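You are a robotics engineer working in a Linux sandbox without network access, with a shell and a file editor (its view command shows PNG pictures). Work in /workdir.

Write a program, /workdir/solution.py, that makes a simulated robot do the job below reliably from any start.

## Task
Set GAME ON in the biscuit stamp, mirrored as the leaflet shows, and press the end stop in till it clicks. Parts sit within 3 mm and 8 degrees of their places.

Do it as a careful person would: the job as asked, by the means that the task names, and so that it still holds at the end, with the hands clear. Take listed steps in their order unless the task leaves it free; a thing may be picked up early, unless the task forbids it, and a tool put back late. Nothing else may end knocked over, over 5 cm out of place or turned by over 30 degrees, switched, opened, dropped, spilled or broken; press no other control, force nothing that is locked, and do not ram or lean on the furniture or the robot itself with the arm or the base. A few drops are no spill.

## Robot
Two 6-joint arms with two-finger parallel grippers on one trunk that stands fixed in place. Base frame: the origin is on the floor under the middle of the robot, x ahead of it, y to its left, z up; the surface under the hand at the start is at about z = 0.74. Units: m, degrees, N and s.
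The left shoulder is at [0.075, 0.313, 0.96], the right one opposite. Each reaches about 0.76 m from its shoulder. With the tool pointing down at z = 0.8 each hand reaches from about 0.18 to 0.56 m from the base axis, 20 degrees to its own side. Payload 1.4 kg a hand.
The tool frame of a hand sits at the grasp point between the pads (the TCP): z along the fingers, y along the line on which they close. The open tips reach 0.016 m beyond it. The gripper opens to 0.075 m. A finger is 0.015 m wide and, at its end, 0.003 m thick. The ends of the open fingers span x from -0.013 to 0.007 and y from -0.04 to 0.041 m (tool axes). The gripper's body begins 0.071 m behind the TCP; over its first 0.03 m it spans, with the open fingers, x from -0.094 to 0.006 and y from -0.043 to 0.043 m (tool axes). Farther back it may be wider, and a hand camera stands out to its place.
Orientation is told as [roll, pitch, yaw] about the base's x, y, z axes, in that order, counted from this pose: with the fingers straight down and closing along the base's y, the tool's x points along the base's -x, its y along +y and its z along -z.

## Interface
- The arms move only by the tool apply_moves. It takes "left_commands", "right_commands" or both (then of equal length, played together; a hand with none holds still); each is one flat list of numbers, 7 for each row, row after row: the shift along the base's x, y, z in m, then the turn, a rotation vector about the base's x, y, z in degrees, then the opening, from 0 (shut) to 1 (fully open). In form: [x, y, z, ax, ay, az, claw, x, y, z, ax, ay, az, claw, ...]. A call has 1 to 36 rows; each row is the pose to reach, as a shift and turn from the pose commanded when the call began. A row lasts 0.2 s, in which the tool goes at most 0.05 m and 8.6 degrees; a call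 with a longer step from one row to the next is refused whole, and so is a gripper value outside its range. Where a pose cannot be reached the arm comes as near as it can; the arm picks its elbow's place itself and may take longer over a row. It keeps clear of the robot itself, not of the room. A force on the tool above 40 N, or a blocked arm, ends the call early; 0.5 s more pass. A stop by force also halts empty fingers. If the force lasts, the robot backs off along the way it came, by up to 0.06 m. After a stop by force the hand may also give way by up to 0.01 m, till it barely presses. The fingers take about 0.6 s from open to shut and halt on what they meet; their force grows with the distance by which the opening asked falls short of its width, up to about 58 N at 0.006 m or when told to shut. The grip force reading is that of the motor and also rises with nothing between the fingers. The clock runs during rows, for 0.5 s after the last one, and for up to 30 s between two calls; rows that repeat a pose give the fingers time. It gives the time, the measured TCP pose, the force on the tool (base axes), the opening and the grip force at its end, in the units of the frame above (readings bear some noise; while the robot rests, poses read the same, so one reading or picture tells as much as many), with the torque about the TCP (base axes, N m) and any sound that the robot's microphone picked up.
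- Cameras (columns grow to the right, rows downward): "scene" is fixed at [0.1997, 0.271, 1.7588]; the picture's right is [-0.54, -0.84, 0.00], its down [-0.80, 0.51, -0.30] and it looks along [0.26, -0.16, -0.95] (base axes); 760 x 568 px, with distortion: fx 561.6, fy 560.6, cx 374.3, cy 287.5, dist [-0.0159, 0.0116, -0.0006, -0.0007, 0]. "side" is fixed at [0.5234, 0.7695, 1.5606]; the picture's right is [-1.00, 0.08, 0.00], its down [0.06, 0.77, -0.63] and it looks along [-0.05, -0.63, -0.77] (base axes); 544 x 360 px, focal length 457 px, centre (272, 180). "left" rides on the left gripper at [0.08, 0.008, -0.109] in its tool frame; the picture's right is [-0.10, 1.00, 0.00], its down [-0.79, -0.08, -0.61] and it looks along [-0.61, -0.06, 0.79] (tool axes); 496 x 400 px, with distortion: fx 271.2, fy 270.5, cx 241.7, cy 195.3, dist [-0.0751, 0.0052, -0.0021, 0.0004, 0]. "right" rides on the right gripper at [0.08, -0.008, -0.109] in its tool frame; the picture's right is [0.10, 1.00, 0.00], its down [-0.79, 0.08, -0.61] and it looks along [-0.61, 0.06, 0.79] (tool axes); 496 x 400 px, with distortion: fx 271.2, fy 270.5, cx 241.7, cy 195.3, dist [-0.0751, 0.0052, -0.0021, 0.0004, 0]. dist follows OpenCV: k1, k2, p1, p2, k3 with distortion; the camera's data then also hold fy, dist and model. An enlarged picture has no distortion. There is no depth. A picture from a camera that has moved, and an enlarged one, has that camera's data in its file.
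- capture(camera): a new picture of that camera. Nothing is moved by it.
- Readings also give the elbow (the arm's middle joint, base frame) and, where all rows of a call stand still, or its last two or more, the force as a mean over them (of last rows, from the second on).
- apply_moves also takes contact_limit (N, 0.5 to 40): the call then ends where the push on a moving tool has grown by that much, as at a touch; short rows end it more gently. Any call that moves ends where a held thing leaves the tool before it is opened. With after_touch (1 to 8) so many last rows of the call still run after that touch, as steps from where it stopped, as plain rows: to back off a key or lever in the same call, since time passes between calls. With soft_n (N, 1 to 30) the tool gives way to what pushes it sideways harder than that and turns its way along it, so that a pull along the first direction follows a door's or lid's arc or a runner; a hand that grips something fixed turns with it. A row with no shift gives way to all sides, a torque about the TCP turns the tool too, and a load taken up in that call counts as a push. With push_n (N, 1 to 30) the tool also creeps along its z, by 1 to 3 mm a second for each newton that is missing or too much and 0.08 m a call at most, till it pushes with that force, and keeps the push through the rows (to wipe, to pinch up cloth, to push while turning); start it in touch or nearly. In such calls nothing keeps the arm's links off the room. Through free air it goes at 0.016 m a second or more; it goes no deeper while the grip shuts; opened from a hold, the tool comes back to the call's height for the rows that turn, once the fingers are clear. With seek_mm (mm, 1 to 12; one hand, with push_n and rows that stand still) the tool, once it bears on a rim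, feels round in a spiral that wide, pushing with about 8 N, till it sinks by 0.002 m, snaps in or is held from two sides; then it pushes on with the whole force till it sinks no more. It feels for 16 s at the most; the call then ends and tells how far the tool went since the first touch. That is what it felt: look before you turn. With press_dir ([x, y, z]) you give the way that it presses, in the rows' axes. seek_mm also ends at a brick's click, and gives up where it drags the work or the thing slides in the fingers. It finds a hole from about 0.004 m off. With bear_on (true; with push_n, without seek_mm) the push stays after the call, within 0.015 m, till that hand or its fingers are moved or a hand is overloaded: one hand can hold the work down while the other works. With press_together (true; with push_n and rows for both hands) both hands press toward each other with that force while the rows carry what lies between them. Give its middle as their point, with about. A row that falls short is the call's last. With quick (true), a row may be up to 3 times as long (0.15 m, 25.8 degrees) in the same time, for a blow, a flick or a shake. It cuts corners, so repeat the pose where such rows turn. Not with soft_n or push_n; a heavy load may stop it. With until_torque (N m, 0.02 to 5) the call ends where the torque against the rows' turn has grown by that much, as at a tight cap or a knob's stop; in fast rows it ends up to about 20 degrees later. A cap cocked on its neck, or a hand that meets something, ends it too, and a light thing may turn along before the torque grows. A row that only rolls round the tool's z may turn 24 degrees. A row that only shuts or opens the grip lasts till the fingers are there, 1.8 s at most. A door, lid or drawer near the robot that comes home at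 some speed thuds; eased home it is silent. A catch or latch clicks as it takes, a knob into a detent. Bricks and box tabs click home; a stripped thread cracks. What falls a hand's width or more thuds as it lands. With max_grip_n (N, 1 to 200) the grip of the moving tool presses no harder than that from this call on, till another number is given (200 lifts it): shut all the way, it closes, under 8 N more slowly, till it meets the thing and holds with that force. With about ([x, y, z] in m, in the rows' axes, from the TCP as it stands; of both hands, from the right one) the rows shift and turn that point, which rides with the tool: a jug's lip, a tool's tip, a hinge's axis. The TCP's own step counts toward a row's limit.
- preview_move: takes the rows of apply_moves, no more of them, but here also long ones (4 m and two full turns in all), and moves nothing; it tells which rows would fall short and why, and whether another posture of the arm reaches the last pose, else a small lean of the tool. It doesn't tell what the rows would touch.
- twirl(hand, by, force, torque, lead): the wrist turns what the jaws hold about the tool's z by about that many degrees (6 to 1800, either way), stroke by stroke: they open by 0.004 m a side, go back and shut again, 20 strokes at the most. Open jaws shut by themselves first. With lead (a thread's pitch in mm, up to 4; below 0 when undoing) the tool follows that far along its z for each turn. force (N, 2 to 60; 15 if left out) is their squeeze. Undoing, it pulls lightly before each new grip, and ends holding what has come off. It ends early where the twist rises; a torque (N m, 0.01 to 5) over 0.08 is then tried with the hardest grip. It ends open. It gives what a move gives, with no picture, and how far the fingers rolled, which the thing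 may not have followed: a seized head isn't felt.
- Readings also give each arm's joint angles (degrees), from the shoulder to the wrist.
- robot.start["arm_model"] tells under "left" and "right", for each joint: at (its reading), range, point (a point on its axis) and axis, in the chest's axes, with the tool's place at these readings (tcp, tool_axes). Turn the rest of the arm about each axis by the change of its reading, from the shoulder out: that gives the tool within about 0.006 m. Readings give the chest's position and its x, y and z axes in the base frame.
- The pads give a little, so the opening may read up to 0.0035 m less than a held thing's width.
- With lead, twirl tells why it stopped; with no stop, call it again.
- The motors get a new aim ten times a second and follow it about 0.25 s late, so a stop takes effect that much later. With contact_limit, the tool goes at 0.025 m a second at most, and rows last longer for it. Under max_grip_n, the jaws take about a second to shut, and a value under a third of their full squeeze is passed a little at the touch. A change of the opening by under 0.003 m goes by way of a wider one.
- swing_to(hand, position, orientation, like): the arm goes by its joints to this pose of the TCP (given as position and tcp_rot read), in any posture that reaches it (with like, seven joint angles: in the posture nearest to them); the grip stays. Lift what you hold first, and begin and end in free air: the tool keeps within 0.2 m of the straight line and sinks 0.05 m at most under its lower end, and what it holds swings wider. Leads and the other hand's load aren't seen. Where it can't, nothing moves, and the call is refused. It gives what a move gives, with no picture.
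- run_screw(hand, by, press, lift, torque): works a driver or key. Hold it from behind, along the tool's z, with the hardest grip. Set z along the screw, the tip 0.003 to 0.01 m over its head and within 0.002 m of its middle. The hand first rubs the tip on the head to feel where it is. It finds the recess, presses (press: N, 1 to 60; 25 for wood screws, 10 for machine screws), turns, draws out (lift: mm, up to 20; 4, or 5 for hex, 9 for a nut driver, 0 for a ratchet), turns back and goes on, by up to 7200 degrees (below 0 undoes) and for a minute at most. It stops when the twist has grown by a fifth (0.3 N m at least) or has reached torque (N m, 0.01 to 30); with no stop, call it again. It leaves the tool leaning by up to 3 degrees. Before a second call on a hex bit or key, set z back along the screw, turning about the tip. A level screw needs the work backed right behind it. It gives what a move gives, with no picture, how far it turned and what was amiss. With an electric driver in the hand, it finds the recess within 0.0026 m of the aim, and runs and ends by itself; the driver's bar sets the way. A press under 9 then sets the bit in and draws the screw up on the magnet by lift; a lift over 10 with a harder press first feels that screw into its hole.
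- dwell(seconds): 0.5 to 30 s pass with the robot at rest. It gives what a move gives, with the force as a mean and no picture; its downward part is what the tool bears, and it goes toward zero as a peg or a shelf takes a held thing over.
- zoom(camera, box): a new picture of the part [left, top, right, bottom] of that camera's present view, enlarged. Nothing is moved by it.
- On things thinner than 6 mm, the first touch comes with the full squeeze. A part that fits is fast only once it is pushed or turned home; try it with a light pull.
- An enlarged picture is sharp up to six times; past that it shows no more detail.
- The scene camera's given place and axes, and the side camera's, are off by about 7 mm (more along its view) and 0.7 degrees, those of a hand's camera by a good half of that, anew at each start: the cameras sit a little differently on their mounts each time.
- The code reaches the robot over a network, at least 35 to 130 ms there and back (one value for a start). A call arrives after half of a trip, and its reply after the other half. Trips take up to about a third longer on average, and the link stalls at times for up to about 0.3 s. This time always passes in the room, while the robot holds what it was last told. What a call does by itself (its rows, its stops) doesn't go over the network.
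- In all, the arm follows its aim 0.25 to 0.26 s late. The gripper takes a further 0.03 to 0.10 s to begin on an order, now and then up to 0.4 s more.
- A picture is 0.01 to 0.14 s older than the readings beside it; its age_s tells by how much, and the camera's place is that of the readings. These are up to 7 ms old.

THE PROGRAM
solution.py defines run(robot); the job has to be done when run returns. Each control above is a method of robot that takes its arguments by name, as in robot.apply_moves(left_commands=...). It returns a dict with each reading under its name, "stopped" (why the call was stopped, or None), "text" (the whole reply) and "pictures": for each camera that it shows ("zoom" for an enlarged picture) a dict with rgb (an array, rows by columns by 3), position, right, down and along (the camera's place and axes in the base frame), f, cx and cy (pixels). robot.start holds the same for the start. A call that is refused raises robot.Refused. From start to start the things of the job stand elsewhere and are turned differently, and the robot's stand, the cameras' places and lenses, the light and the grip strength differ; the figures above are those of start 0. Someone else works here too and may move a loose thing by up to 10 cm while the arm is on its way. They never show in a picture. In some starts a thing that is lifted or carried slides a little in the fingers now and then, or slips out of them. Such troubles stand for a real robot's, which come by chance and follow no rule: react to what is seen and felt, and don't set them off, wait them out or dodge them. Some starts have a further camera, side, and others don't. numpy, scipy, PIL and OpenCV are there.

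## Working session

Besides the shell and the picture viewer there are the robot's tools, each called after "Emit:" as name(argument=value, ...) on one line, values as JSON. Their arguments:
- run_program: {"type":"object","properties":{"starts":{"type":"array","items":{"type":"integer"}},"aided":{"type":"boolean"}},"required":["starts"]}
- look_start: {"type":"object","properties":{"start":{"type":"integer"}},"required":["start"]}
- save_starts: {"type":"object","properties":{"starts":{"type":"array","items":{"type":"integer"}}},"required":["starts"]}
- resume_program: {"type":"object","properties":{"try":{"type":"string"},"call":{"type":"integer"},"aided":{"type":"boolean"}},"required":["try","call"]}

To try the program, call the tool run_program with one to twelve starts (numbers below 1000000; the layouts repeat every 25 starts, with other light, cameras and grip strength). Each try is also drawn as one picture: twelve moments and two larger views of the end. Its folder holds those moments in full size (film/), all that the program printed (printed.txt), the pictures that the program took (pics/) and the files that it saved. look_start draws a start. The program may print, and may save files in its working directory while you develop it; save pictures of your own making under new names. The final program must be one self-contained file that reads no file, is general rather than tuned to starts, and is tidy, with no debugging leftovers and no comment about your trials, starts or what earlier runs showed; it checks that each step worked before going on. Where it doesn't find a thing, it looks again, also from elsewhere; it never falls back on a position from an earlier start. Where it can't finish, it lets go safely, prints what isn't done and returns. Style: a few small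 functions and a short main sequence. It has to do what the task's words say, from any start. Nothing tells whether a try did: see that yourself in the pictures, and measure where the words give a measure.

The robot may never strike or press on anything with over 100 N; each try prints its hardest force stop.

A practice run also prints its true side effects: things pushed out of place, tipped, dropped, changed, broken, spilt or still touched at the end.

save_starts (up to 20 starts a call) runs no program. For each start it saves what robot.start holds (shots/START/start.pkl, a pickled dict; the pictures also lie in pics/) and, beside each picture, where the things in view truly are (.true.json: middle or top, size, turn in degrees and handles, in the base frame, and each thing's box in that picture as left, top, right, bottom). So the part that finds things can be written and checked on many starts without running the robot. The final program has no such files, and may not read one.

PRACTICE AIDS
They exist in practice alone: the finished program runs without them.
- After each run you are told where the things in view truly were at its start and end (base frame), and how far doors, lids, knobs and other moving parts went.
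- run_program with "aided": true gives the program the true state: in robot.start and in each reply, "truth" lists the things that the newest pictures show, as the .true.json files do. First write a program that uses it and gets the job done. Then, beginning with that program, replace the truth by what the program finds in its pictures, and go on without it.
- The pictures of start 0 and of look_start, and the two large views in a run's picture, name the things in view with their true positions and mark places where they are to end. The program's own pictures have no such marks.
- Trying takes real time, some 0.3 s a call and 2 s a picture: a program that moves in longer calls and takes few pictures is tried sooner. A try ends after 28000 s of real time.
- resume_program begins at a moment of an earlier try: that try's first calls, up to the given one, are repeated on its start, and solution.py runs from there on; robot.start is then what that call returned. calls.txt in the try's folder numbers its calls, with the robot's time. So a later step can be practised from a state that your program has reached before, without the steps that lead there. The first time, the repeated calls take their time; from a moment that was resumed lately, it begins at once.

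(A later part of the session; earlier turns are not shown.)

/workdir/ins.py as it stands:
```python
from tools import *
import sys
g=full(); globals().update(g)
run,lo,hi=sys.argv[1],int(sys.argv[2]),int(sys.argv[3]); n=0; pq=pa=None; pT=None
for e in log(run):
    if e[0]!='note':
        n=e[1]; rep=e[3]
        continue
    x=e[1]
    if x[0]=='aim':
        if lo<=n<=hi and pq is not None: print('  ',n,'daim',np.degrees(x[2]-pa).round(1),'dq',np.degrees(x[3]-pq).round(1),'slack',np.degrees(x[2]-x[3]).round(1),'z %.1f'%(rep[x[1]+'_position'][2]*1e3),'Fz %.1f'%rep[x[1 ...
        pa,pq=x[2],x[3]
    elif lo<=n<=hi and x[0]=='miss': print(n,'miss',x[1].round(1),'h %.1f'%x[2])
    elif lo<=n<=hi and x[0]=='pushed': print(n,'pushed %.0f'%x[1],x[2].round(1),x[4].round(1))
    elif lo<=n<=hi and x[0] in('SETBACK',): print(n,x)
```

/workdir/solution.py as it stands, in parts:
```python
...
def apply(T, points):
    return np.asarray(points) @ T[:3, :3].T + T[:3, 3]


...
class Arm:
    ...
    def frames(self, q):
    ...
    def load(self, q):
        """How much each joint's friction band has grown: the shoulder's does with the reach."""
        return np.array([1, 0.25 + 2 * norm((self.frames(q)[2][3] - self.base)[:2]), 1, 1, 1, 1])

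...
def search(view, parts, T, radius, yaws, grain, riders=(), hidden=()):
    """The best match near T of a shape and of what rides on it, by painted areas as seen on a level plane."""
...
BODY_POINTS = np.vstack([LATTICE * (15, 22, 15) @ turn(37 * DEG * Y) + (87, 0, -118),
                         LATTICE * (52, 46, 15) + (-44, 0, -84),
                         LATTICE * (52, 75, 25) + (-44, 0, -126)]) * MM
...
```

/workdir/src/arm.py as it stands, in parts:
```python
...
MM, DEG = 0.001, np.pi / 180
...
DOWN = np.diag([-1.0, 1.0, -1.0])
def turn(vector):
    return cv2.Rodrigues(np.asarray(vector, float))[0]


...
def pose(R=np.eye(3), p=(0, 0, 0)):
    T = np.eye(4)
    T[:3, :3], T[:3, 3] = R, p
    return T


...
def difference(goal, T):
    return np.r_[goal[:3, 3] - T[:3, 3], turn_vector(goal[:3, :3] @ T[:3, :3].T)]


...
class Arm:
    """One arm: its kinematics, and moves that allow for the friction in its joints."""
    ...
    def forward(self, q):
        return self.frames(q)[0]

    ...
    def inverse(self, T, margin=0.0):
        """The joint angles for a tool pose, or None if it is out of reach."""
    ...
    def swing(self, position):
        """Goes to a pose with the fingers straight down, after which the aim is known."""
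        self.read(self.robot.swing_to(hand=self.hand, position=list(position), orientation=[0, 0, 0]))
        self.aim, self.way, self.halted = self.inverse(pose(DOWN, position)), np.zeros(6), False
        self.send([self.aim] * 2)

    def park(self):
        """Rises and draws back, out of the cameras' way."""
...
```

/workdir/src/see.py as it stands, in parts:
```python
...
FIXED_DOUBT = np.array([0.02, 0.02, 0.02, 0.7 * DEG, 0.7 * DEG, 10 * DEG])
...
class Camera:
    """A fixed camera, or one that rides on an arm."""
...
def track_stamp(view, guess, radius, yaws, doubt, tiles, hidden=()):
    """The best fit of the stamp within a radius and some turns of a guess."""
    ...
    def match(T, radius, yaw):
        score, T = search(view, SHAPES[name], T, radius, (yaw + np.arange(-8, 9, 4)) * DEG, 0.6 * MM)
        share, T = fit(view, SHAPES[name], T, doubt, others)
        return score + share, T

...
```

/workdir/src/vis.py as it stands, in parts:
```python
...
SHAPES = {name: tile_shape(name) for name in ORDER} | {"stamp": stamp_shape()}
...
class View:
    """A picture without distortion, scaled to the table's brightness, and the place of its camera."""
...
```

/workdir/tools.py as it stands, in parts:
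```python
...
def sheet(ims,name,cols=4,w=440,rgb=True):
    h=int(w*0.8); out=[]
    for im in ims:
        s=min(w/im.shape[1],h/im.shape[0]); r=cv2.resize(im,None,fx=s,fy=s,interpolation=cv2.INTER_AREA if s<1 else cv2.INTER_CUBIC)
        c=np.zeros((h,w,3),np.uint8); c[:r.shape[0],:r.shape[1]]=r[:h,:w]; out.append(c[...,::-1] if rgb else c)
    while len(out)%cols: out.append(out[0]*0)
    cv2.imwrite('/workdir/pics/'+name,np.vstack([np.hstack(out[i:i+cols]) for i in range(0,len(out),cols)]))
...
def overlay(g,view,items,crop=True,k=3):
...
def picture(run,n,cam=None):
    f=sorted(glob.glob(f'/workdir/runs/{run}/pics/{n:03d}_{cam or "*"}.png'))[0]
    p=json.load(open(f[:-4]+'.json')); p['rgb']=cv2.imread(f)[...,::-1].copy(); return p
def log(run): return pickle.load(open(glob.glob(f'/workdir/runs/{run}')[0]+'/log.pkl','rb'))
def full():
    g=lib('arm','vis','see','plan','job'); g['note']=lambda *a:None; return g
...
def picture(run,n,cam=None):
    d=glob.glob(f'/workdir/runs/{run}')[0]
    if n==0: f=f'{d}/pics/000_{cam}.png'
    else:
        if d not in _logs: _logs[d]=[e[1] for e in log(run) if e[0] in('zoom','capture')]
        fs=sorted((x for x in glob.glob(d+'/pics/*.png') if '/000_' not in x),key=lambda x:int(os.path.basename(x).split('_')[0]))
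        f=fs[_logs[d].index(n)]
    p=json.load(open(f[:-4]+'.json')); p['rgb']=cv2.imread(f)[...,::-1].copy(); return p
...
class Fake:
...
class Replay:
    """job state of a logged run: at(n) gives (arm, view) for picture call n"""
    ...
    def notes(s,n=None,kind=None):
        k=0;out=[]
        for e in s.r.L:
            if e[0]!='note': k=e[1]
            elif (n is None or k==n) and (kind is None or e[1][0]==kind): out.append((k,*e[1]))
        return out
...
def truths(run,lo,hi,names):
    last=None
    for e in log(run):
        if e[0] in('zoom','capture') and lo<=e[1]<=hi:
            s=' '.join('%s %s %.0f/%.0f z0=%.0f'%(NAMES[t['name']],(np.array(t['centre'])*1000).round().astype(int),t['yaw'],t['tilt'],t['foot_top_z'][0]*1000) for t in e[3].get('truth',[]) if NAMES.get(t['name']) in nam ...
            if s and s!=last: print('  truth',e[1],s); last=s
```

```bash
cd /workdir; export OMP_NUM_THREADS=1; python3 ins.py 012_start35 92 104; python3 - <<'E'
from tools import *
for e in log('012_start35'):
    if e[0]=='apply_moves' and e[1] in (94,96,97,103): print(e[1], e[3]['left_joint angles'], e[3]['text'][:700],'\n')
print(log('012_start35')[0][3]['arm_model']['left'])
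E
```

```text
   92 daim [-25.1 -46.5  74.8 -27.1  18.4  40.2] dq [-25.  -46.9  72.8 -25.4  18.2  40.1] slack [-0.5 -1.3  0.6 -0.7  0.7  0.6] z 839.9 Fz -1.2
   94 daim [-3.2  8.7  0.4 -4.4  5.9  4.6] dq [-2.6  5.2  0.6 -3.5  4.6  3.5] slack [-1.1  2.3  0.4 -1.6  2.   1.7] z 812.3 Fz 1.4
95 miss [ 0.7 -3.1 23.5  0.7 -0.9 -0.7] h 27.0
   96 daim [-0.3  1.9  0.  -2.4  0.5  0.2] dq [-0.1  0.   0.  -0.1  0.3  0.1] slack [-1.4  4.2  0.4 -3.8  2.2  1.8] z 812.5 Fz 2.5
   97 daim [-0.1 -0.   0.   0.8  0.2  0.1] dq [-0.1  0.   0.1  0.   0.1  0.1] slack [-1.3  4.2  0.3 -3.   2.3  1.8] z 812.3 Fz 1.2
   98 daim [-0.  -0.   0.  -0.1  0.   0. ] dq [0.  0.  0.  0.  0.  0.1] slack [-1.4  4.2  0.3 -3.1  2.3  1.7] z 812.1 Fz 1.4
   99 daim [ 0.1 -0.   0.  -0.  -0.  -0.1] dq [0. 0. 0. 0. 0. 0.] slack [-1.3  4.1  0.3 -3.1  2.3  1.7] z 812.0 Fz 0.9
100 miss [ 0.9 -3.2 23.1  0.6 -1.  -0.6] h 26.6
   101 daim [-0.  -0.   0.  -0.1  0.2  0. ] dq [0. 0. 0. 0. 0. 0.] slack [-1.4  4.1  0.3 -3.2  2.5  1.7] z 811.9 Fz 1.0
   102 daim [-0. -0.  0. -0.  0.  0.] dq [0. 0. 0. 0. 0. 0.] slack [-1.4  4.1  0.3 -3.2  2.5  1.7] z 811.8 Fz 1.9
   103 daim [ 0. -0.  0. -0. -0. -0.] dq [0.  0.1 0.  0.  0.  0. ] slack [-1.4  4.   0.3 -3.2  2.5  1.7] z 811.7 Fz 1.9
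   104 daim [ 0.   0.1  0.  -0.  -0.   0. ] dq [-0.1  0.   0.   0.   0.   0. ] slack [-1.3  4.1  0.3 -3.2  2.5  1.7] z 811.6 Fz 0.6
94 [52.3, 19.5, 0.0, 124.8, 10.9, 108.5, 30.5] t: 188.4
left_position: [0.3082, 0.0298, 0.8123]
left_tcp_rot: [2.3, -30.5, -18.3]
left_contact_force: [0.7, 0.9, 1.4]
left_wrist_torque: [0.04, 0.06, -0.05]
left_finger_gap: 0.0209
left_finger_force: 13.0
left_joint angles: [52.3, 19.5, 0.0, 124.8, 10.9, 108.5, 30.5]
left_elbow: [0.1266, 0.216, 1.2109]
left hand out of reach, approached as far as the arm can: row 4 (row 4: the arm would meet the robot's body; short by 0.007 m and 1.0 degrees)
right_position: [0.2142, -0.3245, 0.9313]
right_tcp_rot: [1.8, -0.1, -115.0]
right_contact_force: [0.7, 0.5, -0.2]
right_wrist_torque: [-0.02, -0.01, -0.03]
right_finger_gap: 0.0344
right_finger_force: 0.0
right_joint angles: [-25.4, -29.2, 0.0, 137.2, 

96 [52.4, 19.5, 0.0, 124.8, 10.8, 108.8, 30.6] t: 189.6
left_position: [0.309, 0.0299, 0.8125]
left_tcp_rot: [2.4, -30.7, -18.3]
left_contact_force: [-0.1, 1.5, 2.5]
left_wrist_torque: [0.06, 0.06, -0.04]
left_finger_gap: 0.0209
left_finger_force: 13.3
left_joint angles: [52.4, 19.5, 0.0, 124.8, 10.8, 108.8, 30.6]
left_elbow: [0.1254, 0.2153, 1.2105]
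left hand out of reach, approached as far as the arm can: row 1 (row 1: the arm would meet the robot's body; short by 0.01 m and 1.0 degrees)
right_position: [0.2142, -0.3245, 0.9313]
right_tcp_rot: [1.8, -0.1, -115.0]
right_contact_force: [0.3, 0.0, -0.3]
right_wrist_torque: [0.0, -0.04, -0.04]
right_finger_gap: 0.0344
right_finger_force: 0.0
right_joint angles: [-25.4, -29.2, 0.0, 137.2, 7 

97 [52.5, 19.5, 0.0, 124.9, 10.8, 108.9, 30.7] t: 190.8
left_position: [0.3086, 0.03, 0.8123]
left_tcp_rot: [2.5, -30.8, -18.2]
left_contact_force: [0.5, -0.6, 1.2]
left_mean force: [0.7, 0.21, 1.76]
left_wrist_torque: [0.01, 0.06, -0.04]
left_finger_gap: 0.0209
left_finger_force: 13.5
left_joint angles: [52.5, 19.5, 0.0, 124.9, 10.8, 108.9, 30.7]
left_elbow: [0.1254, 0.2153, 1.2105]
right_position: [0.2142, -0.3245, 0.9313]
right_tcp_rot: [1.8, -0.1, -115.0]
right_contact_force: [0.7, 0.0, 0.9]
right_mean force: [0.38, 0.04, -0.15]
right_wrist_torque: [0.0, -0.04, 0.01]
right_finger_gap: 0.0344
right_finger_force: 0.0
right_joint angles: [-25.4, -29.2, 0.0, 137.2, 70.2, 90.0, 89.6]
right_elbow: [-0.0362, -0.2517, 1.1886]
left joints all 

103 [52.5, 19.6, 0.0, 124.9, 10.8, 108.9, 30.8] t: 197.5
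left_position: [0.3079, 0.0299, 0.8117]
left_tcp_rot: [2.6, -30.7, -18.3]
left_contact_force: [0.0, 0.9, 1.9]
left_mean force: [-0.01, 1.08, 0.95]
left_wrist_torque: [0.02, 0.0, -0.05]
left_finger_gap: 0.0209
left_finger_force: 12.7
left_joint angles: [52.5, 19.6, 0.0, 124.9, 10.8, 108.9, 30.8]
left_elbow: [0.1254, 0.2153, 1.2105]
right_position: [0.214, -0.3246, 0.9314]
right_tcp_rot: [1.8, -0.1, -115.0]
right_contact_force: [-0.3, 0.8, 0.4]
right_mean force: [0.28, -0.15, -0.32]
right_wrist_torque: [0.02, -0.04, -0.05]
right_finger_gap: 0.0344
right_finger_force: 0.0
right_joint angles: [-25.4, -29.2, 0.0, 137.2, 70.2, 90.0, 89.6]
right_elbow: [-0.0362, -0.2517, 1.1886]
left joint 

{'at': [-23.07, 6.54, 0.0, 102.27, 71.62, 90.7, -22.6], 'range': [[-148.0, 173.0], [-88.0, 118.0], [0.0, 0.0], [2.0, 175.0], [-88.0, 88.0], [2.0, 178.0], [-118.0, 118.0]], 'point': [[0.06, 0.3, -0.0409], [0.0784, 0.3078, 0.0], [0.0784, 0.3078, 0.0], [0.1061, 0.3196, 0.2623], [0.3372, 0.4181, 0.2401], [0.373, 0.4333, 0.1658], [0.3363, 0.4182, 0.1308]], 'axis': [[0.0, 0.0, -1.0], [-0.3919, 0.92, 0.0], [0.0, 0.0, 0.0], [-0.3919, 0.92, 0.0], [-0.3919, 0.92, 0.0], [0.92, 0.3919, -0.0075], [0.0117, -0.0083, 0.9999]], 'slides': [False, False, False, False, False, False, False], 'tcp': [0.2908, 0.4189, 0.0003], 'tool_axes': [[-0.9999, -0.0083, 0.0117], [-0.0082, 0.9999, 0.0084], [-0.0117, 0.0083, -0.9999]]}
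```

```bash
cd /workdir; export OMP_NUM_THREADS=1; python3 - <<'E'
from tools import *
import re
for d in sorted(glob.glob('runs/01*')):
    r=os.path.basename(d); k=0
    for e in log(r):
        if e[0] in('apply_moves','swing_to'):
            extra=[l for l in e[3]['text'].split('\n') if not re.match(r'(left|right)_[a-z_ ]+: |t: |chest|heard',l)]
            extra=[l for l in extra if 'all but' not in l and 'joints all' not in l]
            if extra and k<7:
                h='left' if 'left_commands' in e[2] else 'right'
                print(r,e[1],e[3][h+'_position'],e[3][h+'_tcp_rot'],' / '.join(extra)[:230]); k+=1
print([k for k in e[3]])
E
```

```text
011_start32 344 [0.3294, 0.0019, 0.7884] [2.3, 1.9, -0.4] stopped in row 5 (left hand): the held thing left the tool; the commanded pose is now the measured one
012_start31 1 [0.3054, -0.2507, 0.986] [0.6, -0.3, 0.0] head pan, tilt: [-6.5, 59.3]
012_start31 2 [0.3224, 0.1994, 0.8764] [-0.3, -0.6, -0.8] head pan, tilt: [-6.5, 59.3]
012_start31 4 [0.2135, 0.323, 0.928] [-1.5, 0.0, 114.0] head pan, tilt: [-6.5, 59.3]
012_start31 5 [0.3059, -0.2061, 0.8766] [-0.3, 3.4, 1.4] head pan, tilt: [-6.5, 59.3]
012_start31 6 [0.3199, -0.2003, 0.8732] [0.7, 0.0, 0.3] head pan, tilt: [-6.5, 59.3]
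012_start31 8 [0.2139, -0.3225, 0.9278] [1.3, -0.2, -114.1] head pan, tilt: [-6.5, 59.3]
012_start31 12 [0.4718, 0.1087, 0.8543] [-6.5, -21.6, 38.3] head pan, tilt: [-6.5, 59.3]
012_start34 365 [0.2294, -0.2849, 0.9153] [4.9, 0.1, -94.8] stopped in row 8 (right hand): the held thing left the tool; the commanded pose is now the measured one
012_start35 94 [0.3082, 0.0298, 0.8123] [2.3, -30.5, -18.3] left hand out of reach, approached as far as the arm can: row 4 (row 4: the arm would meet the robot's body; short by 0.007 m and 1.0 degrees)
012_start35 96 [0.309, 0.0299, 0.8125] [2.4, -30.7, -18.3] left hand out of reach, approached as far as the arm can: row 1 (row 1: the arm would meet the robot's body; short by 0.01 m and 1.0 degrees)
012_start35 173 [0.3032, 0.0318, 0.8134] [3.1, -29.5, -19.1] left hand out of reach, approached as far as the arm can: row 1 (row 1: the arm would meet the robot's body; short by 0.005 m and 1.0 degrees)
012_start35 585 [0.2597, 0.0699, 0.7949] [-0.1, 0.4, 140.3] right hand out of reach, approached as far as the arm can: row 1 (row 1: the arm would meet the robot's body; short by 0.006 m and 0.0 degrees)
012_start35 636 [0.2983, 0.034, 0.824] [-1.2, -35.5, -18.5] left hand out of reach, approached as far as the arm can: row 4 (row 4: the arm would meet the robot's body; short by 0.007 m and 1.0 degrees)
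012_start35 638 [0.3013, 0.031, 0.8248] [-1.9, -36.3, -17.7] left hand out of reach, approached as far as the arm can: row 1 (row 1: the arm would meet the robot's body; short by 0.012 m and 3.0 degrees)
012_start35 640 [0.3015, 0.0321, 0.8241] [-2.0, -36.2, -16.9] left hand out of reach, approached as far as the arm can: row 1 (row 1: the arm would meet the robot's body; short by 0.008 m and 2.0 degrees)Traceback (most recent call last):
  File "<stdin>", line 12, in <module>
IndexError: tuple index out of range
```

```bash
cd /workdir; cp solution.py solution_dev_backup.py; cat src/arm.py > solution.py; cat >> solution.py <<'E'

def note(*a): pass
import pickle
def run(robot):
    out=[]
    arms=[Arm(robot,h) for h in('left','right')]
    for arm in arms:
        arm.swing((0.32,0.2*arm.side,0.87)); arm.park()
    rng=np.random.default_rng(0)
    for arm in arms:
        arm.swing((0.36,0.1*arm.side,0.87))
        begin=arm.forward(arm.aim)
        for k in range(260 if arm.side>0 else 120):
            y=rng.uniform(-0.17,0.22)*arm.side; z=rng.choice([0.765,0.785,0.84]); tilt=rng.uniform(-15,55)*DEG; az=rng.uniform(-np.pi,np.pi)
            R=turn(az*Z)@turn(-tilt*Y)@DOWN
            xs=np.arange(0.46,0.17,-0.0085)
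            ok=[x for x in xs if arm.inverse(pose(R,(x,y,z)),2*DEG) is not None]
            for _ in range(30):
                if len(ok)>=15: break
                tilt=rng.uniform(-15,55)*DEG; az=rng.uniform(-np.pi,np.pi); R=turn(az*Z)@turn(-tilt*Y)@DOWN
                ok=[x for x in xs if arm.inverse(pose(R,(x,y,z)),2*DEG) is not None]
            if len(ok)<15: continue
            rows=[]
            for x in ok:
                s=difference(pose(R,(x,y,z)),begin); rows+=[*map(float,s[:3]),*map(float,s[3:]/DEG),0.45]
            try: rep=robot.preview_move(**{arm.hand+'_commands':rows})
            except robot.Refused as e: print('refused',e); continue
            if k<4: print(rep['text'][:600], [k for k in rep])
            out.append((arm.hand,R,ok,y,z,rep['text']))
        arm.park()
    pickle.dump(out,open('prev.pkl','wb'))
E
echo ok
```

```text
ok
```

Emit:
run_program(starts=[10], aided=true)

```text
start 10: the program ran to its end; ended at 60 s after 392 calls; force stops 0; side effects: none; picture: runs/013_start10/film.png
truly, at the start (base frame, m): biscuit stamp middle [0.374, 0.003, 0.756], turned 161.0 degrees; purple letter tile middle [0.453, -0.218, 0.754], turned 98.0 degrees; blue letter tile middle [0.584, 0.063, 0.75], turned 139.0 degrees; blank tile middle [0.421, 0.384, 0.749], turned -155.0 degrees; green letter tile middle [0.517, -0.342, 0.75], turned 167.0 degrees; pink letter tile middle [0.53, 0.046, 0.75], turned 90.0 degrees; orange letter tile middle [0.511, -0.18, 0.754], turned 167.0 degrees; red letter tile middle [0.372, 0.282, 0.75], turned -45.0 degrees; end stop middle [0.381, -0.109, 0.749], turned -88.0 degrees; teal letter tile middle [0.506, 0.241, 0.754], turned -88.0 degrees; grey tile tray middle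 [0.506, 0.241, 0.745], turned -88.0 degrees; brown letter tile middle [0.475, -0.265, 0.754], turned -98.0 degrees; cream tile tray middle [0.511, -0.215, 0.745], turned -90.0 degrees
truly, at the end (base frame, m): biscuit stamp middle [0.374, 0.003, 0.756], turned 161.0 degrees; purple letter tile middle [0.453, -0.218, 0.754], turned 98.0 degrees; blue letter tile middle [0.584, 0.063, 0.75], turned 139.0 degrees; blank tile middle [0.421, 0.384, 0.749], turned -155.0 degrees; green letter tile middle [0.517, -0.342, 0.75], turned 167.0 degrees; pink letter tile middle [0.53, 0.046, 0.75], turned 90.0 degrees; orange letter tile middle [0.511, -0.18, 0.754], turned 167.0 degrees; red letter tile middle [0.372, 0.282, 0.75], turned -45.0 degrees; end stop middle [0.381, -0.109, 0.749], turned -88.0 degrees; brown letter tile middle [0.475, -0.265, 0.754], turned -98.0 degrees; teal letter tile middle [0.506, 0.241, 0.754], turned -88.0 degrees; grey tile tray middle [0.506, 0.241, 0.745], turned -88.0 degrees; cream tile tray middle [0.511, -0.215, 0.745], turned -90.0 degrees
left hand would fall short: row 29, 30, 31, 32, 33, 34, 35 (row 29: the arm would meet the robot's body; short by 0.006 m and 0.0 degrees; no clear posture reaches the last pose from here) ['stopped', 'text', 'left hand would fall short', 'truth', 'pictures']
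left hand would fall short: row 29, 30, 31, 32, 33, 34 (row 29: the arm would meet the robot's body; short by 0.011 m and 0.0 degrees; no clear posture reaches the last pose from here) ['stopped', 'text', 'left hand would fall short', 'truth', 'pictures']
every row is in reach ['stopped', 'text', 'every row is in reach', 'truth', 'pictures']
left hand would fall short: row 24, 25, 26, 27, 28, 29, 30, 31, 32, 33, 34, 35 (row 24: the arm would meet the robot's body; short by 0.011 m and 0.0 degrees; no clear posture reaches the last pose from here) ['stopped', 'text', 'left hand would fall short', 'truth', 'pictures']
right hand would fall short: row 20, 21, 22, 23, 24, 25 (row 20: the arm would meet the robot's body; short by 0.004 m and 0.0 degrees; no clear posture reaches the last pose from here) ['stopped', 'text', 'right hand would fall short', 'truth', 'pictures']
right hand would fall short: row 33, 34, 35 (row 33: the arm would meet the robot's body; short by 0.007 m and 0.0 degrees; no clear posture reaches the last pose from here) ['stopped', 'text', 'right hand would fall short', 'truth', 'pictures']
right hand would fall short: row 35 (row 35: the arm would meet the robot's body; short by 0.01 m and 0.0 degrees; no clear posture reaches the last pose from here) ['stopped', 'text', 'right hand would fall short', 'truth', 'pictures']
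every row is in reach ['stopped', 'text', 'every row is in reach', 'truth', 'pictures']
```

```bash
cd /workdir; cp solution_dev_backup.py solution.py; export OMP_NUM_THREADS=1; cat > k1.py <<'E'
from tools import *
import re,collections
g=full(); globals().update(g)
out=pickle.load(open('runs/013_start10/prev.pkl','rb')); F=Fake('013_start10'); arms={h:Arm(F,h) for h in('left','right')}
why=collections.Counter(); B=[];OK=[]
for hand,R,xs,y,z,text in out:
    m=re.search(r'\(row (\d+): ([^;]*); short by ([\d.]+) m',text)
    if not m: why['ok']+=1; OK.append((hand,pose(R,(xs[-1],y,z)))); continue
    why[m[2]]+=1; k=int(m[1])-1
    if 'body' in m[2] and k>0: B.append((hand,pose(R,(min(xs[k]+float(m[3])*0.6,xs[k-1]),y,z))))
    elif 'body' in m[2]: print('first row',hand,xs[0],y,z,R[:,2].round(2))
print(why)
pickle.dump((B,OK),open('keep.pkl','wb'))
rows=[]
for hand,T in B:
    a=arms[hand]; q=a.inverse(T); pts=a.frames(q)[2]; body=apply(T,BODY_POINTS); 
    r=np.hypot(body[:,0],body[:,1]); i=r.argmin(); j=body[:,0].argmin()
    rows.append([T[0,3],T[1,3]*a.side,T[2,3],*pts[4]*(1,a.side,1),*body[j]*(1,a.side,1),j,r[i]])
rows=np.array(rows); rows=rows[np.argsort(rows[:,7])]
np.set_printoptions(precision=3); print(rows[::4])
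E
python3 k1.py
```

```text
Traceback (most recent call last):
  File "/workdir/k1.py", line 4, in <module>
    out=pickle.load(open('runs/013_start10/prev.pkl','rb')); F=Fake('013_start10'); arms={h:Arm(F,h) for h in('left','right')}
                                                               ~~~~^^^^^^^^^^^^^^^
  File "/workdir/tools.py", line 46, in __init__
    s.run=run; s.L=log(run); s.start=dict(s.L[0][3]); s.start['pictures']={c:picture(run,0,c) for c in s.start['pictures']}
                   ~~~^^^^^
  File "/workdir/tools.py", line 30, in log
    def log(run): return pickle.load(open(glob.glob(f'/workdir/runs/{run}')[0]+'/log.pkl','rb'))
                                     ~~~~^^^^^^^^^^^^^^^^^^^^^^^^^^^^^^^^^^^^^^^^^^^^^^^^^^^^^^
FileNotFoundError: [Errno 2] No such file or directory: '/workdir/runs/013_start10/log.pkl'
```

```bash
cd /workdir; export OMP_NUM_THREADS=1; sed -i "s/F=Fake('013_start10')/F=Fake('012_start35')/" k1.py; python3 k1.py
```

```text
Counter({"the arm would meet the robot's body": 345, 'ok': 27, 'the arm would meet the other arm': 8})
[[ 0.309 -0.154  0.785  0.255 -0.179  0.947  0.156 -0.201  0.823 24.     0.23 ]
 [ 0.311 -0.131  0.765  0.234 -0.168  0.914  0.155 -0.18   0.775 18.     0.21 ]
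 [ 0.269 -0.096  0.765  0.229 -0.162  0.919  0.14  -0.163  0.893 60.     0.205]
 [ 0.309 -0.165  0.785  0.272 -0.169  0.953  0.157 -0.158  0.843 24.     0.222]
 [ 0.262 -0.057  0.765  0.228 -0.125  0.919  0.14  -0.135  0.894 60.     0.185]
 [ 0.212 -0.081  0.785  0.211 -0.081  0.957  0.084 -0.131  0.874 18.     0.139]
 [ 0.294 -0.159  0.785  0.27  -0.15   0.955  0.149 -0.125  0.854 18.     0.185]
 [ 0.216 -0.053  0.84   0.207 -0.088  1.008  0.12  -0.122  0.945 56.     0.148]
 [ 0.228 -0.031  0.84   0.196 -0.105  0.992  0.108 -0.119  0.965 54.     0.147]
 [ 0.254 -0.114  0.785  0.255 -0.113  0.957  0.154 -0.115  0.907 56.     0.192]
 [ 0.32  -0.119  0.785  0.222 -0.102  0.926  0.156 -0.113  0.78  18.     0.178]
 [ 0.178 -0.112  0.84   0.247 -0.096  0.997  0.089 -0.108  0.977 24.     0.14 ]
 [ 0.261 -0.067  0.765  0.242 -0.097  0.933  0.149 -0.104  0.871 62.     0.182]
 [ 0.22  -0.074  0.785  0.24  -0.119  0.95   0.15  -0.1    0.886 74.     0.158]
 [ 0.252 -0.064  0.785  0.248 -0.072  0.957  0.152 -0.094  0.904 56.     0.178]
 [ 0.225 -0.086  0.765  0.233 -0.127  0.932  0.15  -0.091  0.916 72.     0.175]
 [ 0.225 -0.066  0.785  0.233 -0.142  0.939  0.152 -0.086  0.886 74.     0.174]
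 [ 0.279 -0.037  0.785  0.223 -0.097  0.936  0.136 -0.08   0.909 54.     0.158]
 [ 0.237 -0.124  0.84   0.192 -0.058  0.993  0.115 -0.077  0.946 72.     0.128]
 [ 0.203 -0.098  0.785  0.276 -0.043  0.93   0.163 -0.071  0.902 35.     0.168]
 [ 0.304 -0.005  0.765  0.223 -0.052  0.909  0.153 -0.067  0.766 24.     0.166]
 [ 0.227  0.033  0.84   0.2   -0.04   0.993  0.113 -0.059  0.967 54.     0.127]
 [ 0.235 -0.054  0.765  0.251 -0.005  0.929  0.155 -0.057  0.902 56.     0.165]
 [ 0.185 -0.052  0.765  0.21  -0.048  0.935  0.062 -0.051  0.873 18.     0.081]
 [ 0.212 -0.112  0.765  0.24  -0.141  0.932  0.119 -0.048  0.884 24.     0.129]
 [ 0.269  0.03   0.765  0.227 -0.04   0.917  0.138 -0.041  0.89  54.     0.144]
 [ 0.27  -0.11   0.785  0.195 -0.112  0.939  0.145 -0.038  0.914 60.     0.15 ]
 [ 0.185 -0.054  0.84   0.178 -0.052  1.012  0.046 -0.036  0.923 24.     0.054]
 [ 0.201  0.021  0.84   0.247  0.085  0.993  0.137 -0.031  0.982 18.     0.141]
 [ 0.219 -0.084  0.765  0.274  0.001  0.904  0.166 -0.028  0.903 62.     0.168]
 [ 0.224  0.027  0.84   0.198 -0.016  1.004  0.108 -0.023  0.987 60.     0.11 ]
 [ 0.216 -0.086  0.785  0.247 -0.134  0.947  0.145 -0.015  0.914 18.     0.146]
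 [ 0.218  0.051  0.785  0.213  0.047  0.957  0.093 -0.012  0.869 24.     0.094]
 [ 0.209  0.003  0.84   0.218 -0.039  1.006  0.134 -0.005  0.991 78.     0.134]
 [ 0.194 -0.016  0.84   0.122  0.     0.995  0.032 -0.002  0.862 18.     0.033]
 [ 0.31  -0.04   0.84   0.228 -0.006  0.987  0.152  0.001  0.847 18.     0.152]
 [ 0.318  0.005  0.765  0.249 -0.006  0.922  0.156  0.002  0.792 18.     0.156]
 [ 0.241  0.028  0.765  0.251  0.058  0.934  0.156  0.012  0.898 56.     0.156]
 [ 0.201 -0.019  0.785  0.225 -0.031  0.955  0.083  0.012  0.895 18.     0.084]
 [ 0.208 -0.007  0.84   0.226  0.009  1.01   0.122  0.018  0.97  56.     0.123]
 [ 0.259  0.053  0.765  0.249  0.038  0.936  0.153  0.026  0.879 62.     0.155]
 [ 0.202 -0.011  0.765  0.258 -0.074  0.915  0.137  0.03   0.909 18.     0.14 ]
 [ 0.294  0.102  0.785  0.261  0.08   0.952  0.155  0.035  0.841 24.     0.159]
 [ 0.258 -0.013  0.785  0.247 -0.016  0.957  0.164  0.037  0.902 56.     0.167]
 [ 0.319  0.024  0.765  0.239  0.022  0.917  0.157  0.042  0.782 18.     0.158]
 [ 0.302 -0.011  0.765  0.227  0.027  0.915  0.148  0.043  0.777 18.     0.155]
 [ 0.228 -0.036  0.84   0.184  0.065  0.972  0.108  0.051  0.921 72.     0.119]
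 [ 0.287 -0.019  0.765  0.23   0.023  0.922  0.145  0.059  0.791 18.     0.157]
 [ 0.22   0.088  0.765  0.239  0.026  0.924  0.15   0.062  0.866 74.     0.161]
 [ 0.209  0.086  0.84   0.223  0.034  1.003  0.136  0.067  0.941 74.     0.151]
 [ 0.207 -0.025  0.84   0.217 -0.041  1.011  0.124  0.07   0.944 24.     0.133]
 [ 0.234 -0.026  0.785  0.211  0.069  0.927  0.133  0.073  0.877 78.     0.146]
 [ 0.226  0.045  0.765  0.227  0.037  0.937  0.147  0.077  0.911 78.     0.155]
 [ 0.262  0.11   0.765  0.242  0.081  0.933  0.149  0.079  0.871 56.     0.168]
 [ 0.217  0.015  0.785  0.226  0.007  0.957  0.108  0.087  0.884 18.     0.138]
 [ 0.194  0.048  0.84   0.247  0.001  0.997  0.115  0.09   0.977 18.     0.146]
 [ 0.227 -0.021  0.785  0.22   0.08   0.924  0.144  0.096  0.874 72.     0.15 ]
 [ 0.226  0.098  0.785  0.23   0.09   0.957  0.141  0.097  0.931 72.     0.171]
 [ 0.175  0.111  0.84   0.199  0.109  1.01   0.052  0.1    0.947 18.     0.113]
 [ 0.216  0.054  0.785  0.271  0.119  0.934  0.16   0.104  0.924 62.     0.181]
 [ 0.228  0.181  0.765  0.227  0.164  0.936  0.148  0.108  0.88  56.     0.183]
 [ 0.209  0.091  0.84   0.238  0.143  1.001  0.133  0.111  0.978 56.     0.17 ]
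 [ 0.286  0.151  0.785  0.216  0.078  0.924  0.147  0.114  0.874 78.     0.166]
 [ 0.26   0.206  0.765  0.229  0.134  0.918  0.142  0.119  0.892 60.     0.185]
 [ 0.19   0.091  0.84   0.234  0.067  1.004  0.089  0.121  0.965 18.     0.15 ]
 [ 0.242  0.194  0.765  0.235  0.162  0.934  0.15   0.123  0.872 56.     0.193]
 [ 0.292  0.116  0.785  0.273  0.12   0.956  0.146  0.128  0.858 18.     0.194]
 [ 0.215  0.073  0.765  0.254  0.009  0.92   0.154  0.133  0.904 18.     0.159]
 [ 0.218  0.2    0.785  0.219  0.2    0.957  0.097  0.136  0.875 18.     0.16 ]
 [ 0.234  0.175  0.765  0.239  0.202  0.935  0.152  0.141  0.896 56.     0.208]
 [ 0.177  0.147  0.785  0.245  0.165  0.942  0.087  0.146  0.922 18.     0.143]
 [ 0.21   0.132  0.84   0.211  0.126  1.012  0.126  0.151  0.985 72.     0.163]
 [ 0.296  0.158  0.765  0.283  0.16   0.937  0.153  0.158  0.844 18.     0.219]
 [ 0.208  0.148  0.84   0.231  0.215  0.997  0.134  0.162  0.979 56.     0.204]
 [ 0.271  0.082  0.765  0.242  0.109  0.932  0.143  0.168  0.821 18.     0.181]
 [ 0.27   0.209  0.765  0.231  0.162  0.926  0.142  0.171  0.905 60.     0.222]
 [ 0.266  0.162  0.785  0.252  0.151  0.956  0.158  0.173  0.9   62.     0.226]
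 [ 0.286  0.214  0.84   0.223  0.146  0.985  0.152  0.179  0.937 78.     0.193]
 [ 0.246  0.135  0.765  0.263  0.123  0.936  0.131  0.185  0.87  24.     0.201]
 [ 0.226  0.186  0.785  0.23   0.178  0.957  0.141  0.186  0.931 72.     0.211]
 [ 0.233  0.124  0.785  0.217  0.179  0.947  0.136  0.191  0.906 72.     0.186]
 [ 0.317  0.206  0.765  0.254  0.193  0.924  0.157  0.197  0.797 24.     0.226]
 [ 0.229  0.167  0.765  0.221  0.19   0.935  0.137  0.207  0.901 72.     0.198]
 [ 0.212  0.164  0.765  0.248  0.232  0.919  0.152  0.211  0.865 74.     0.185]
 [ 0.199  0.158  0.84   0.201  0.157  1.012  0.081  0.225  0.931 18.     0.174]
 [ 0.216  0.152  0.84   0.208  0.236  0.99   0.131  0.255  0.943 72.     0.204]
 [ 0.243  0.208  0.765  0.229  0.279  0.921  0.145  0.312  0.897 60.     0.263]]
```

```bash
cd /workdir; export OMP_NUM_THREADS=1; python3 - <<'E'
from tools import *
import re
out=pickle.load(open('runs/013_start10/prev.pkl','rb'))
for hand,R,xs,y,z,text in out:
    m=re.search(r'\(row (\d+): ([^;]*); short by ([\d.]+) m',text)
    if m and 'other' in m[2]: print(hand,round(xs[int(m[1])-1],3),round(y,3),z,R[:,2].round(2))
E
python3 lg.py 012_start35 613 640 see_held gap closing miss| cut -c1-170;  python3 lg.py 012_start35 700 830 see_held gap tile fallen see_tile miss SETBACK| cut -c1-170 | awk 'NR<12||NR>38'; python3 -c "
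from tools import *
truths('012_start35',700,830,('M',))" | tail -12
```

```text
left 0.247 -0.121 0.84 [ 0.41  0.15 -0.9 ]
left 0.332 -0.16 0.84 [ 0.69  0.15 -0.7 ]
left 0.273 -0.132 0.84 [ 0.43  0.11 -0.89]
left 0.264 -0.166 0.84 [ 0.27 -0.29 -0.92]
right 0.256 0.134 0.84 [-0.09  0.06 -0.99]
right 0.23 0.121 0.84 [-0.12  0.1  -0.99]
right 0.273 0.145 0.84 [-0.04  0.06 -1.  ]
right 0.29 0.145 0.84 [ 0.21 -0.13 -0.97]
629 closing <4.0 11.1 30.7|178.7 23.2 0.0> <8.4 0.0 26.8|180.0 25.0 -0.0>
630 gap 21.20 22.00
632 see_held M 0.97 <1.1 0.2 31.1|179.9 34.4 0.1> [-3.9 0.2 0.4 -0.1 9.4 0.2]
637 see_held M 0.99 <1.1 0.2 31.1|179.9 34.4 0.1> [0.0 -0.0 -0.0 0.0 0.0 0.0]
637 miss [4.1 2.8 35.4 3.2 0.2 -1.7] 38.93
702 see_held M 0.98 <1.1 0.2 31.1|179.9 34.4 0.1> [0.0 0.0 0.0 0.0 0.0 0.0]
702 miss [3.7 -8.2 30.5 2.1 -0.9 0.5] 34.00
706 SETBACK M it did not go into the bay
715 see_held M 0.98 <1.1 0.2 31.1|179.9 34.4 0.1> [0.0 -0.0 -0.0 0.0 0.0 0.0]
715 miss [10.6 -18.2 34.3 0.6 -3.3 -0.3] 37.78
720 see_held M 0.95 <1.1 0.2 31.1|179.9 34.4 0.1> [-0.0 -0.0 -0.0 0.0 0.0 0.0]
720 miss [7.1 -13.7 30.9 0.4 -2.2 -0.2] 34.35
725 see_held M 0.98 <1.1 0.2 31.1|179.9 34.4 0.1> [0.0 0.0 0.0 0.0 0.0 0.0]
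725 miss [7.6 -12.5 30.5 1.1 -2.3 0.9] 34.00
730 see_held M 0.98 <1.1 0.2 31.1|179.9 34.4 0.1> [-0.0 0.0 0.0 0.0 0.0 0.0]
730 miss [8.0 -12.5 30.2 1.0 -2.6 0.9] 33.73
815 see_tile M 0.77 <393.7 105.5 743.9|0.3 -5.0 57.1> <-15.3 41.9 22.5|175.3 -4.9 -1.0> 0.86
826 gap 0.10 22.00
826 SETBACK M it was not gripped squarely
  truth 720 M [311  45 803] 160/8 z0=791
  truth 725 M [310  44 803] 161/8 z0=791
  truth 730 M [310  44 802] 161/8 z0=790
  truth 740 M [309  44 802] 161/8 z0=790
  truth 750 M [309  44 801] 161/8 z0=790
  truth 755 M [309  44 801] 161/8 z0=789
  truth 760 M [310  44 802] 161/8 z0=790
  truth 765 M [310  44 801] 161/8 z0=789
  truth 770 M [309  44 801] 161/8 z0=789
  truth 787 M [220 353 927] -67/32 z0=912
  truth 788 M [219 353 927] -67/32 z0=913
  truth 798 M [389 103 750] 57/0 z0=740
```

```bash
cd /workdir; export OMP_NUM_THREADS=1; python3 lg.py 012_start30 SETBACK plan off | cut -c1-170 | head -30
```

```text
11 off N [-53.9 230.5 -18.2 -0.2 -0.4 -34.6]
11 plan N 2.04 right <3.4 -0.0 28.1|180.0 25.0 -0.0> 0.00 <406.5 -63.2 760.3|0.6 0.2 177.0> True
48 off N [145.0 -0.2 0.1 -0.2 0.0 0.3]
80 off N [0.1 0.1 0.0 0.0 -0.2 -0.8]
83 off O [217.8 -288.3 -11.9 -0.8 -0.4 -0.9]
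83 plan O 0.52 left <0.9 -0.0 27.8|180.0 15.0 -0.0> 0.00 <406.5 -63.0 760.3|1.2 0.2 177.0> True
121 off O [124.1 0.6 0.0 -0.2 -0.0 0.2]
151 off O [-0.3 -0.1 0.1 -0.1 0.1 -0.1]
158 off blank [-42.9 -302.0 -11.6 -0.8 -0.9 -91.3]
158 plan blank 1.28 left <0.0 2.5 27.0|180.0 20.0 90.0> 0.00 <406.6 -63.0 760.3|-1.2 -0.1 -3.1> True
196 off blank [103.3 0.8 -0.0 -0.1 0.0 -0.2]
226 off blank [-4.6 2.1 -0.0 -0.0 0.0 1.2]
226 plan blank 1.26 right <4.5 -0.0 25.9|180.0 20.0 -0.0> 0.00 <406.7 -62.3 760.4|1.1 0.1 176.7> True
240 SETBACK blank it has moved in the fingers
282 SETBACK blank it or the stamp was not found
322 SETBACK blank it or the stamp was not found
362 SETBACK blank it or the stamp was not found
402 SETBACK blank it or the stamp was not found
442 SETBACK blank it or the stamp was not found
479 off blank [543.1 102.9 -755.7 0.3 0.3 179.3]
479 plan blank 2.20 right <4.0 -0.1 26.3|180.0 19.9 -0.0> 0.00 <350.0 0.0 740.0|0.0 -0.0 160.0> False
495 off blank [13.1 0.5 -17.0 -0.7 -0.0 -7.0]
495 SETBACK blank it or the bay is out of reach
502 off blank [15.5 10.9 17.2 70.6 73.5 -69.7]
502 SETBACK blank it or the bay is out of reach
505 off blank [15.4 10.9 17.2 70.4 73.6 -69.6]
505 SETBACK blank it or the bay is out of reach
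508 off blank [15.4 10.9 17.2 70.3 73.6 -69.6]
508 SETBACK blank it or the bay is out of reach
511 off blank [15.4 10.9 17.2 70.2 73.7 -69.7]
```

```bash
cd /workdir; export OMP_NUM_THREADS=1; python3 lg.py 012_start35 790 830 moves | cut -c1-150 | head -44;  python3 ins.py 012_start35 803 825 | head -12
```

```text
   790 l t=1304 rows=36 cmd=[117.6 -134.5 -55.4] p=[327.2 226.5 885.5] F=[-3.8 0.6 -0.4] gap=21.3  
   791 l t=1309 rows=22 cmd=[52.7 -94.0 -48.4] p=[384.5 134.9 838.9] F=[-3.0 1.3 0.4] gap=21.3  
   792 l t=1311 rows=8 cmd=[-12.3 0.8 -70.4] p=[372.0 135.2 768.4] F=[-2.9 1.3 2.0] gap=21.3  
   793 l t=1315 rows=15 cmd=[23.1 -2.6 7.9] p=[392.3 128.6 775.2] F=[-3.2 0.5 0.9] gap=21.3  
   794 l t=1316 rows=2 cmd=[0.0 0.0 0.0] p=[392.7 128.5 775.3] F=[-2.1 -0.4 1.4] gap=34.2  
   795 l t=1318 rows=8 cmd=[-12.9 8.0 85.7] p=[379.4 135.3 848.4] F=[-0.4 -0.3 -1.1] gap=34.2  
   796 l t=1326 rows=36 cmd=[-110.2 138.1 48.8] p=[281.0 270.3 907.8] F=[2.5 -0.3 0.5] gap=34.2  
   797 l t=1332 rows=24 cmd=[-65.8 82.4 31.4] p=[215.0 355.5 942.8] F=[2.6 0.4 0.8] gap=34.2  
799 stamp scene [0.97]
800 tile scene M 0.71 <379.7 101.6 739.9|0.0 -0.0 91.9>
801 tile scene M 1.59 <380.8 108.2 742.1|-0.1 -0.2 57.0>
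801 fallen scene M 1.18 <377.6 110.2 761.4|-178.6 -0.3 57.1>
   802 l t=1352 rows=12 cmd=[8.2 2.3 -0.2] p=[217.6 357.5 942.3] F=[1.1 2.1 1.2] gap=34.2  
802 survey M <369.5 8.7 740.0|0.5 -0.4 159.0> <380.8 108.2 742.1|-0.1 -0.2 57.0> [23]
802 off M [19.2 -96.9 -14.2 -1.0 -0.2 -101.9]
802 plan M 0.02 left <-1.0 0.0 26.8|180.0 -0.0 -0.0> 0.00 <304.1 34.1 761.0|0.5 -0.4 159.0> True
   803 l t=1363 rows=36 cmd=[110.8 -120.9 -53.8] p=[320.8 236.8 887.7] F=[-4.3 1.9 0.0] gap=36.1  
   804 l t=1369 rows=26 cmd=[68.2 -111.5 -50.9] p=[393.0 128.6 838.1] F=[-2.3 1.9 1.0] gap=36.1  
805 see_tile M 0.47 <396.2 110.9 742.0|0.6 -4.3 57.3> <-23.3 8.2 94.6|-176.6 -1.9 -1.6> 0.82
   806 l t=1372 rows=6 cmd=[-25.6 15.2 -64.3] p=[369.9 144.5 773.5] F=[-2.2 2.7 1.4] gap=36.1  
807 see_tile M 0.82 <393.1 105.4 742.9|0.5 -4.7 57.0> <-24.5 43.6 22.6|174.6 -4.7 -0.1> 0.70
   808 l t=1373 rows=3 cmd=[-8.6 -2.7 -1.7] p=[366.1 136.8 773.4] F=[0.7 0.4 1.1] gap=36.1  
   809 l t=1375 rows=3 cmd=[1.9 0.1 -0.2] p=[366.5 136.6 772.7] F=[0.9 -0.7 1.4] gap=36.1  
   810 l t=1376 rows=3 cmd=[4.4 -2.3 0.2] p=[366.8 136.8 772.4] F=[-2.0 1.6 0.4] gap=36.1  
811 see_tile M 0.78 <393.7 105.4 743.8|0.5 -4.9 57.1> <-15.4 42.3 22.5|175.3 -4.9 -1.0> 0.87
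   812 l t=1378 rows=3 cmd=[0.5 -0.3 0.9] p=[366.8 136.8 772.4] F=[-1.0 1.3 1.3] gap=36.1  
   813 l t=1379 rows=3 cmd=[0.0 0.0 0.0] p=[366.9 136.7 772.4] F=[-1.3 1.5 1.4] gap=36.1  
   814 l t=1380 rows=3 cmd=[0.6 -0.2 0.4] p=[366.9 136.7 772.4] F=[-1.5 1.3 1.4] gap=36.1  
815 see_tile M 0.77 <393.7 105.5 743.9|0.3 -5.0 57.1> <-15.3 41.9 22.5|175.3 -4.9 -1.0> 0.86
   816 l t=1382 rows=3 cmd=[-0.1 0.1 -0.1] p=[367.0 136.6 772.4] F=[-2.6 2.4 0.7] gap=36.1  
   817 l t=1383 rows=3 cmd=[-0.1 0.1 -0.0] p=[367.0 136.6 772.5] F=[-2.4 2.1 0.4] gap=36.1  
   818 l t=1384 rows=3 cmd=[-0.0 0.0 -0.1] p=[367.2 136.4 772.6] F=[-1.9 0.9 0.0] gap=36.1  
   819 l t=1386 rows=3 cmd=[-5.7 5.0 -8.6] p=[364.1 138.5 767.0] F=[-1.9 1.2 0.4] gap=36.1  
   820 l t=1387 rows=3 cmd=[0.8 0.1 -0.7] p=[367.1 136.7 766.8] F=[0.4 0.1 1.8] gap=36.1  
   821 l t=1388 rows=3 cmd=[-4.3 2.7 -8.9] p=[365.3 137.0 764.9] F=[-3.3 2.2 6.6] gap=36.1  
   822 l t=1389 rows=3 cmd=[10.5 -8.6 19.9] p=[366.1 136.7 766.0] F=[-1.7 0.9 -1.0] gap=36.2  
   823 l t=1391 rows=4 cmd=[7.6 -6.5 -9.4] p=[369.8 133.9 764.8] F=[-0.3 -1.4 3.8] gap=36.0  
   824 l t=1392 rows=3 cmd=[-7.2 6.0 -4.4] p=[369.2 134.6 764.4] F=[-2.2 1.3 1.9] gap=36.2  
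   825 l t=1393 rows=3 cmd=[-5.3 4.3 -9.3] p=[368.8 134.5 764.1] F=[-4.2 1.5 6.7] gap=36.0  
825 closing <-13.6 38.0 15.3|176.2 -5.0 -0.6> <1.0 0.0 26.8|180.0 -0.0 -0.0>
   826 l t=1396 rows=2 cmd=[0.0 0.0 0.0] p=[379.4 127.1 762.9] F=[0.1 1.5 5.5] gap=0.1  
826 gap 0.10 22.00
826 SETBACK M it was not gripped squarely
   827 l t=1404 rows=36 cmd=[-82.5 112.3 146.6] p=[288.4 250.9 892.8] F=[3.0 -1.1 -0.1] gap=0.1  
   803 daim [-42.9  43.5 -25.7 -18.8  -1.2 -96.1] dq [-53.5  37.5 -21.7 -13.    4.1 -82.9] slack [ -4.7   1.6   4.4 -11.2   0.4   4.8] z 887.7 Fz 0.0
   804 daim [-18.6  19.1 -14.4  -4.    1.4 -83.1] dq [-21.7  13.2  -4.9 -12.5   5.8 -80.8] slack [-1.6  7.4 -5.1 -2.7 -3.9  2.5] z 838.1 Fz 1.0
   806 daim [-1.3 10.5 -0.  -1.7  1.8  4.9] dq [-1.3 10.5  1.5 -2.8  2.4  3.2] slack [-1.7  7.4 -6.6 -1.6 -4.6  4.1] z 773.5 Fz 1.4
   808 daim [-1.4  0.   0.8  0.   0.4  0.7] dq [-1.4  0.   0.  -0.3  0.   1.1] slack [-1.7  7.4 -5.8 -1.3 -4.2  3.8] z 773.4 Fz 1.1
   809 daim [ 0.   0.   0.1  0.   0.4 -2.8] dq [-0.2 -0.1  0.4 -0.3  0.4 -1.7] slack [-1.5  7.5 -6.1 -1.  -4.2  2.7] z 772.7 Fz 1.4
   810 daim [ 0.5  0.  -0.4 -1.  -0.6  2.1] dq [ 0.1  0.1  0.  -0.3 -0.1  1.3] slack [-1.1  7.4 -6.5 -1.7 -4.7  3.5] z 772.4 Fz 0.4
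   812 daim [-0.1  0.  -0.2  0.2  0.3  0. ] dq [0. 0. 0. 0. 0. 0.] slack [-1.2  7.4 -6.7 -1.5 -4.4  3.5] z 772.4 Fz 1.3
   813 daim [0. 0. 0. 0. 0. 0.] dq [ 0.   0.  -0.1  0.   0.1  0. ] slack [-1.2  7.4 -6.6 -1.5 -4.5  3.5] z 772.4 Fz 1.4
   814 daim [ 0.   0.  -0.1  0.1  0.   0. ] dq [0. 0. 0. 0. 0. 0.] slack [-1.1  7.4 -6.7 -1.4 -4.5  3.5] z 772.4 Fz 1.4
   816 daim [-0.   0.   0.1 -0.   0.1  0. ] dq [0. 0. 0. 0. 0. 0.] slack [-1.2  7.4 -6.6 -1.4 -4.4  3.5] z 772.4 Fz 0.7
   817 daim [0. 0. 0. 0. 0. 0.] dq [0. 0. 0. 0. 0. 0.] slack [-1.2  7.4 -6.6 -1.4 -4.4  3.5] z 772.5 Fz 0.4
   818 daim [ 0.  0.  0. -0. -0.  0.] dq [0. 0. 0. 0. 0. 0.] slack [-1.2  7.4 -6.6 -1.5 -4.4  3.5] z 772.6 Fz 0.0
```

```bash
cd /workdir; export OMP_NUM_THREADS=1; python3 lg.py 012_start30 222 227 | cut -c1-150; cat > v3.py <<'E'
from tools import *
import sys
g=full(); globals().update(g); ims=[]
for a in sys.argv[1:]:
    run,n=a.split(':'); n=int(n); R=Replay(g,run); L=R.r.L
    cap=[e[1] for e in L if e[0]=='capture' and e[1]<n][-1]
    sv=[x for x in R.notes(None,'survey') if x[0]>=n][0]; name,stamp,tile=sv[2:5]
    wide=View(picture(run,cap)); view=View(picture(run,n),None,wide)
    # camera level shift
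    cam=Camera(R.r,'scene'); 
    for x in R.notes(None,'stamp'):
        pass
    view.T=view.T.copy()
    zs=[x[0] for x in R.notes(None,'stamp') if x[0]<n][-1]
    v0=View(picture(run,zs),None,wide); s,T=track_stamp(v0,stamp,0.012,np.arange(-6,7,1.5)*DEG,FIXED_DOUBT,{})
    view.T[:3,3]+=stamp[:3,3]-T[:3,3]
    ims.append(overlay(g,view,[(SHAPES[name],tile,[(SHAPES['stamp'],stamp)])],crop=False,k=2))
sheet(ims,'a.png',2,900)
E
python3 lg.py 012_start35 534 539 | cut -c1-150; python3 v3.py 012_start30:225 012_start35:538
```

```text
225 stamp scene [0.91]
226 tile scene blank 1.77 <515.3 -70.7 757.1|1.1 0.1 177.9>
226 survey blank <476.8 -66.7 740.0|1.1 0.1 176.7> <515.3 -70.7 757.1|1.1 0.1 177.9> [13]
226 off blank [-4.6 2.1 -0.0 -0.0 0.0 1.2]
226 plan blank 1.26 right <4.5 -0.0 25.9|180.0 20.0 -0.0> 0.00 <406.7 -62.3 760.4|1.1 0.1 176.7> True
537 stamp scene [0.97]
538 tile scene blank 1.61 <398.5 -3.1 756.8|0.5 -0.4 157.6>
538 survey blank <365.4 10.8 740.0|0.5 -0.4 158.9> <398.5 -3.1 756.8|0.5 -0.4 157.6> [26]
538 off blank [-1.8 1.2 0.0 -0.0 -0.0 -1.4]
```

```bash
cd /workdir; export OMP_NUM_THREADS=1; python3 v3.py 012_start30:226 012_start35:538;  python3 -c "
from tools import *
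truths('012_start30',222,227,('blank','stamp','N','O'))"
```

```text
  truth 224 stamp [480 -57 756] 176/0 z0=740 N [554 -62 768] 176/0 z0=758 O [534 -61 768] -4/0 z0=758 blank [514 -60 767] 176/0 z0=758
```

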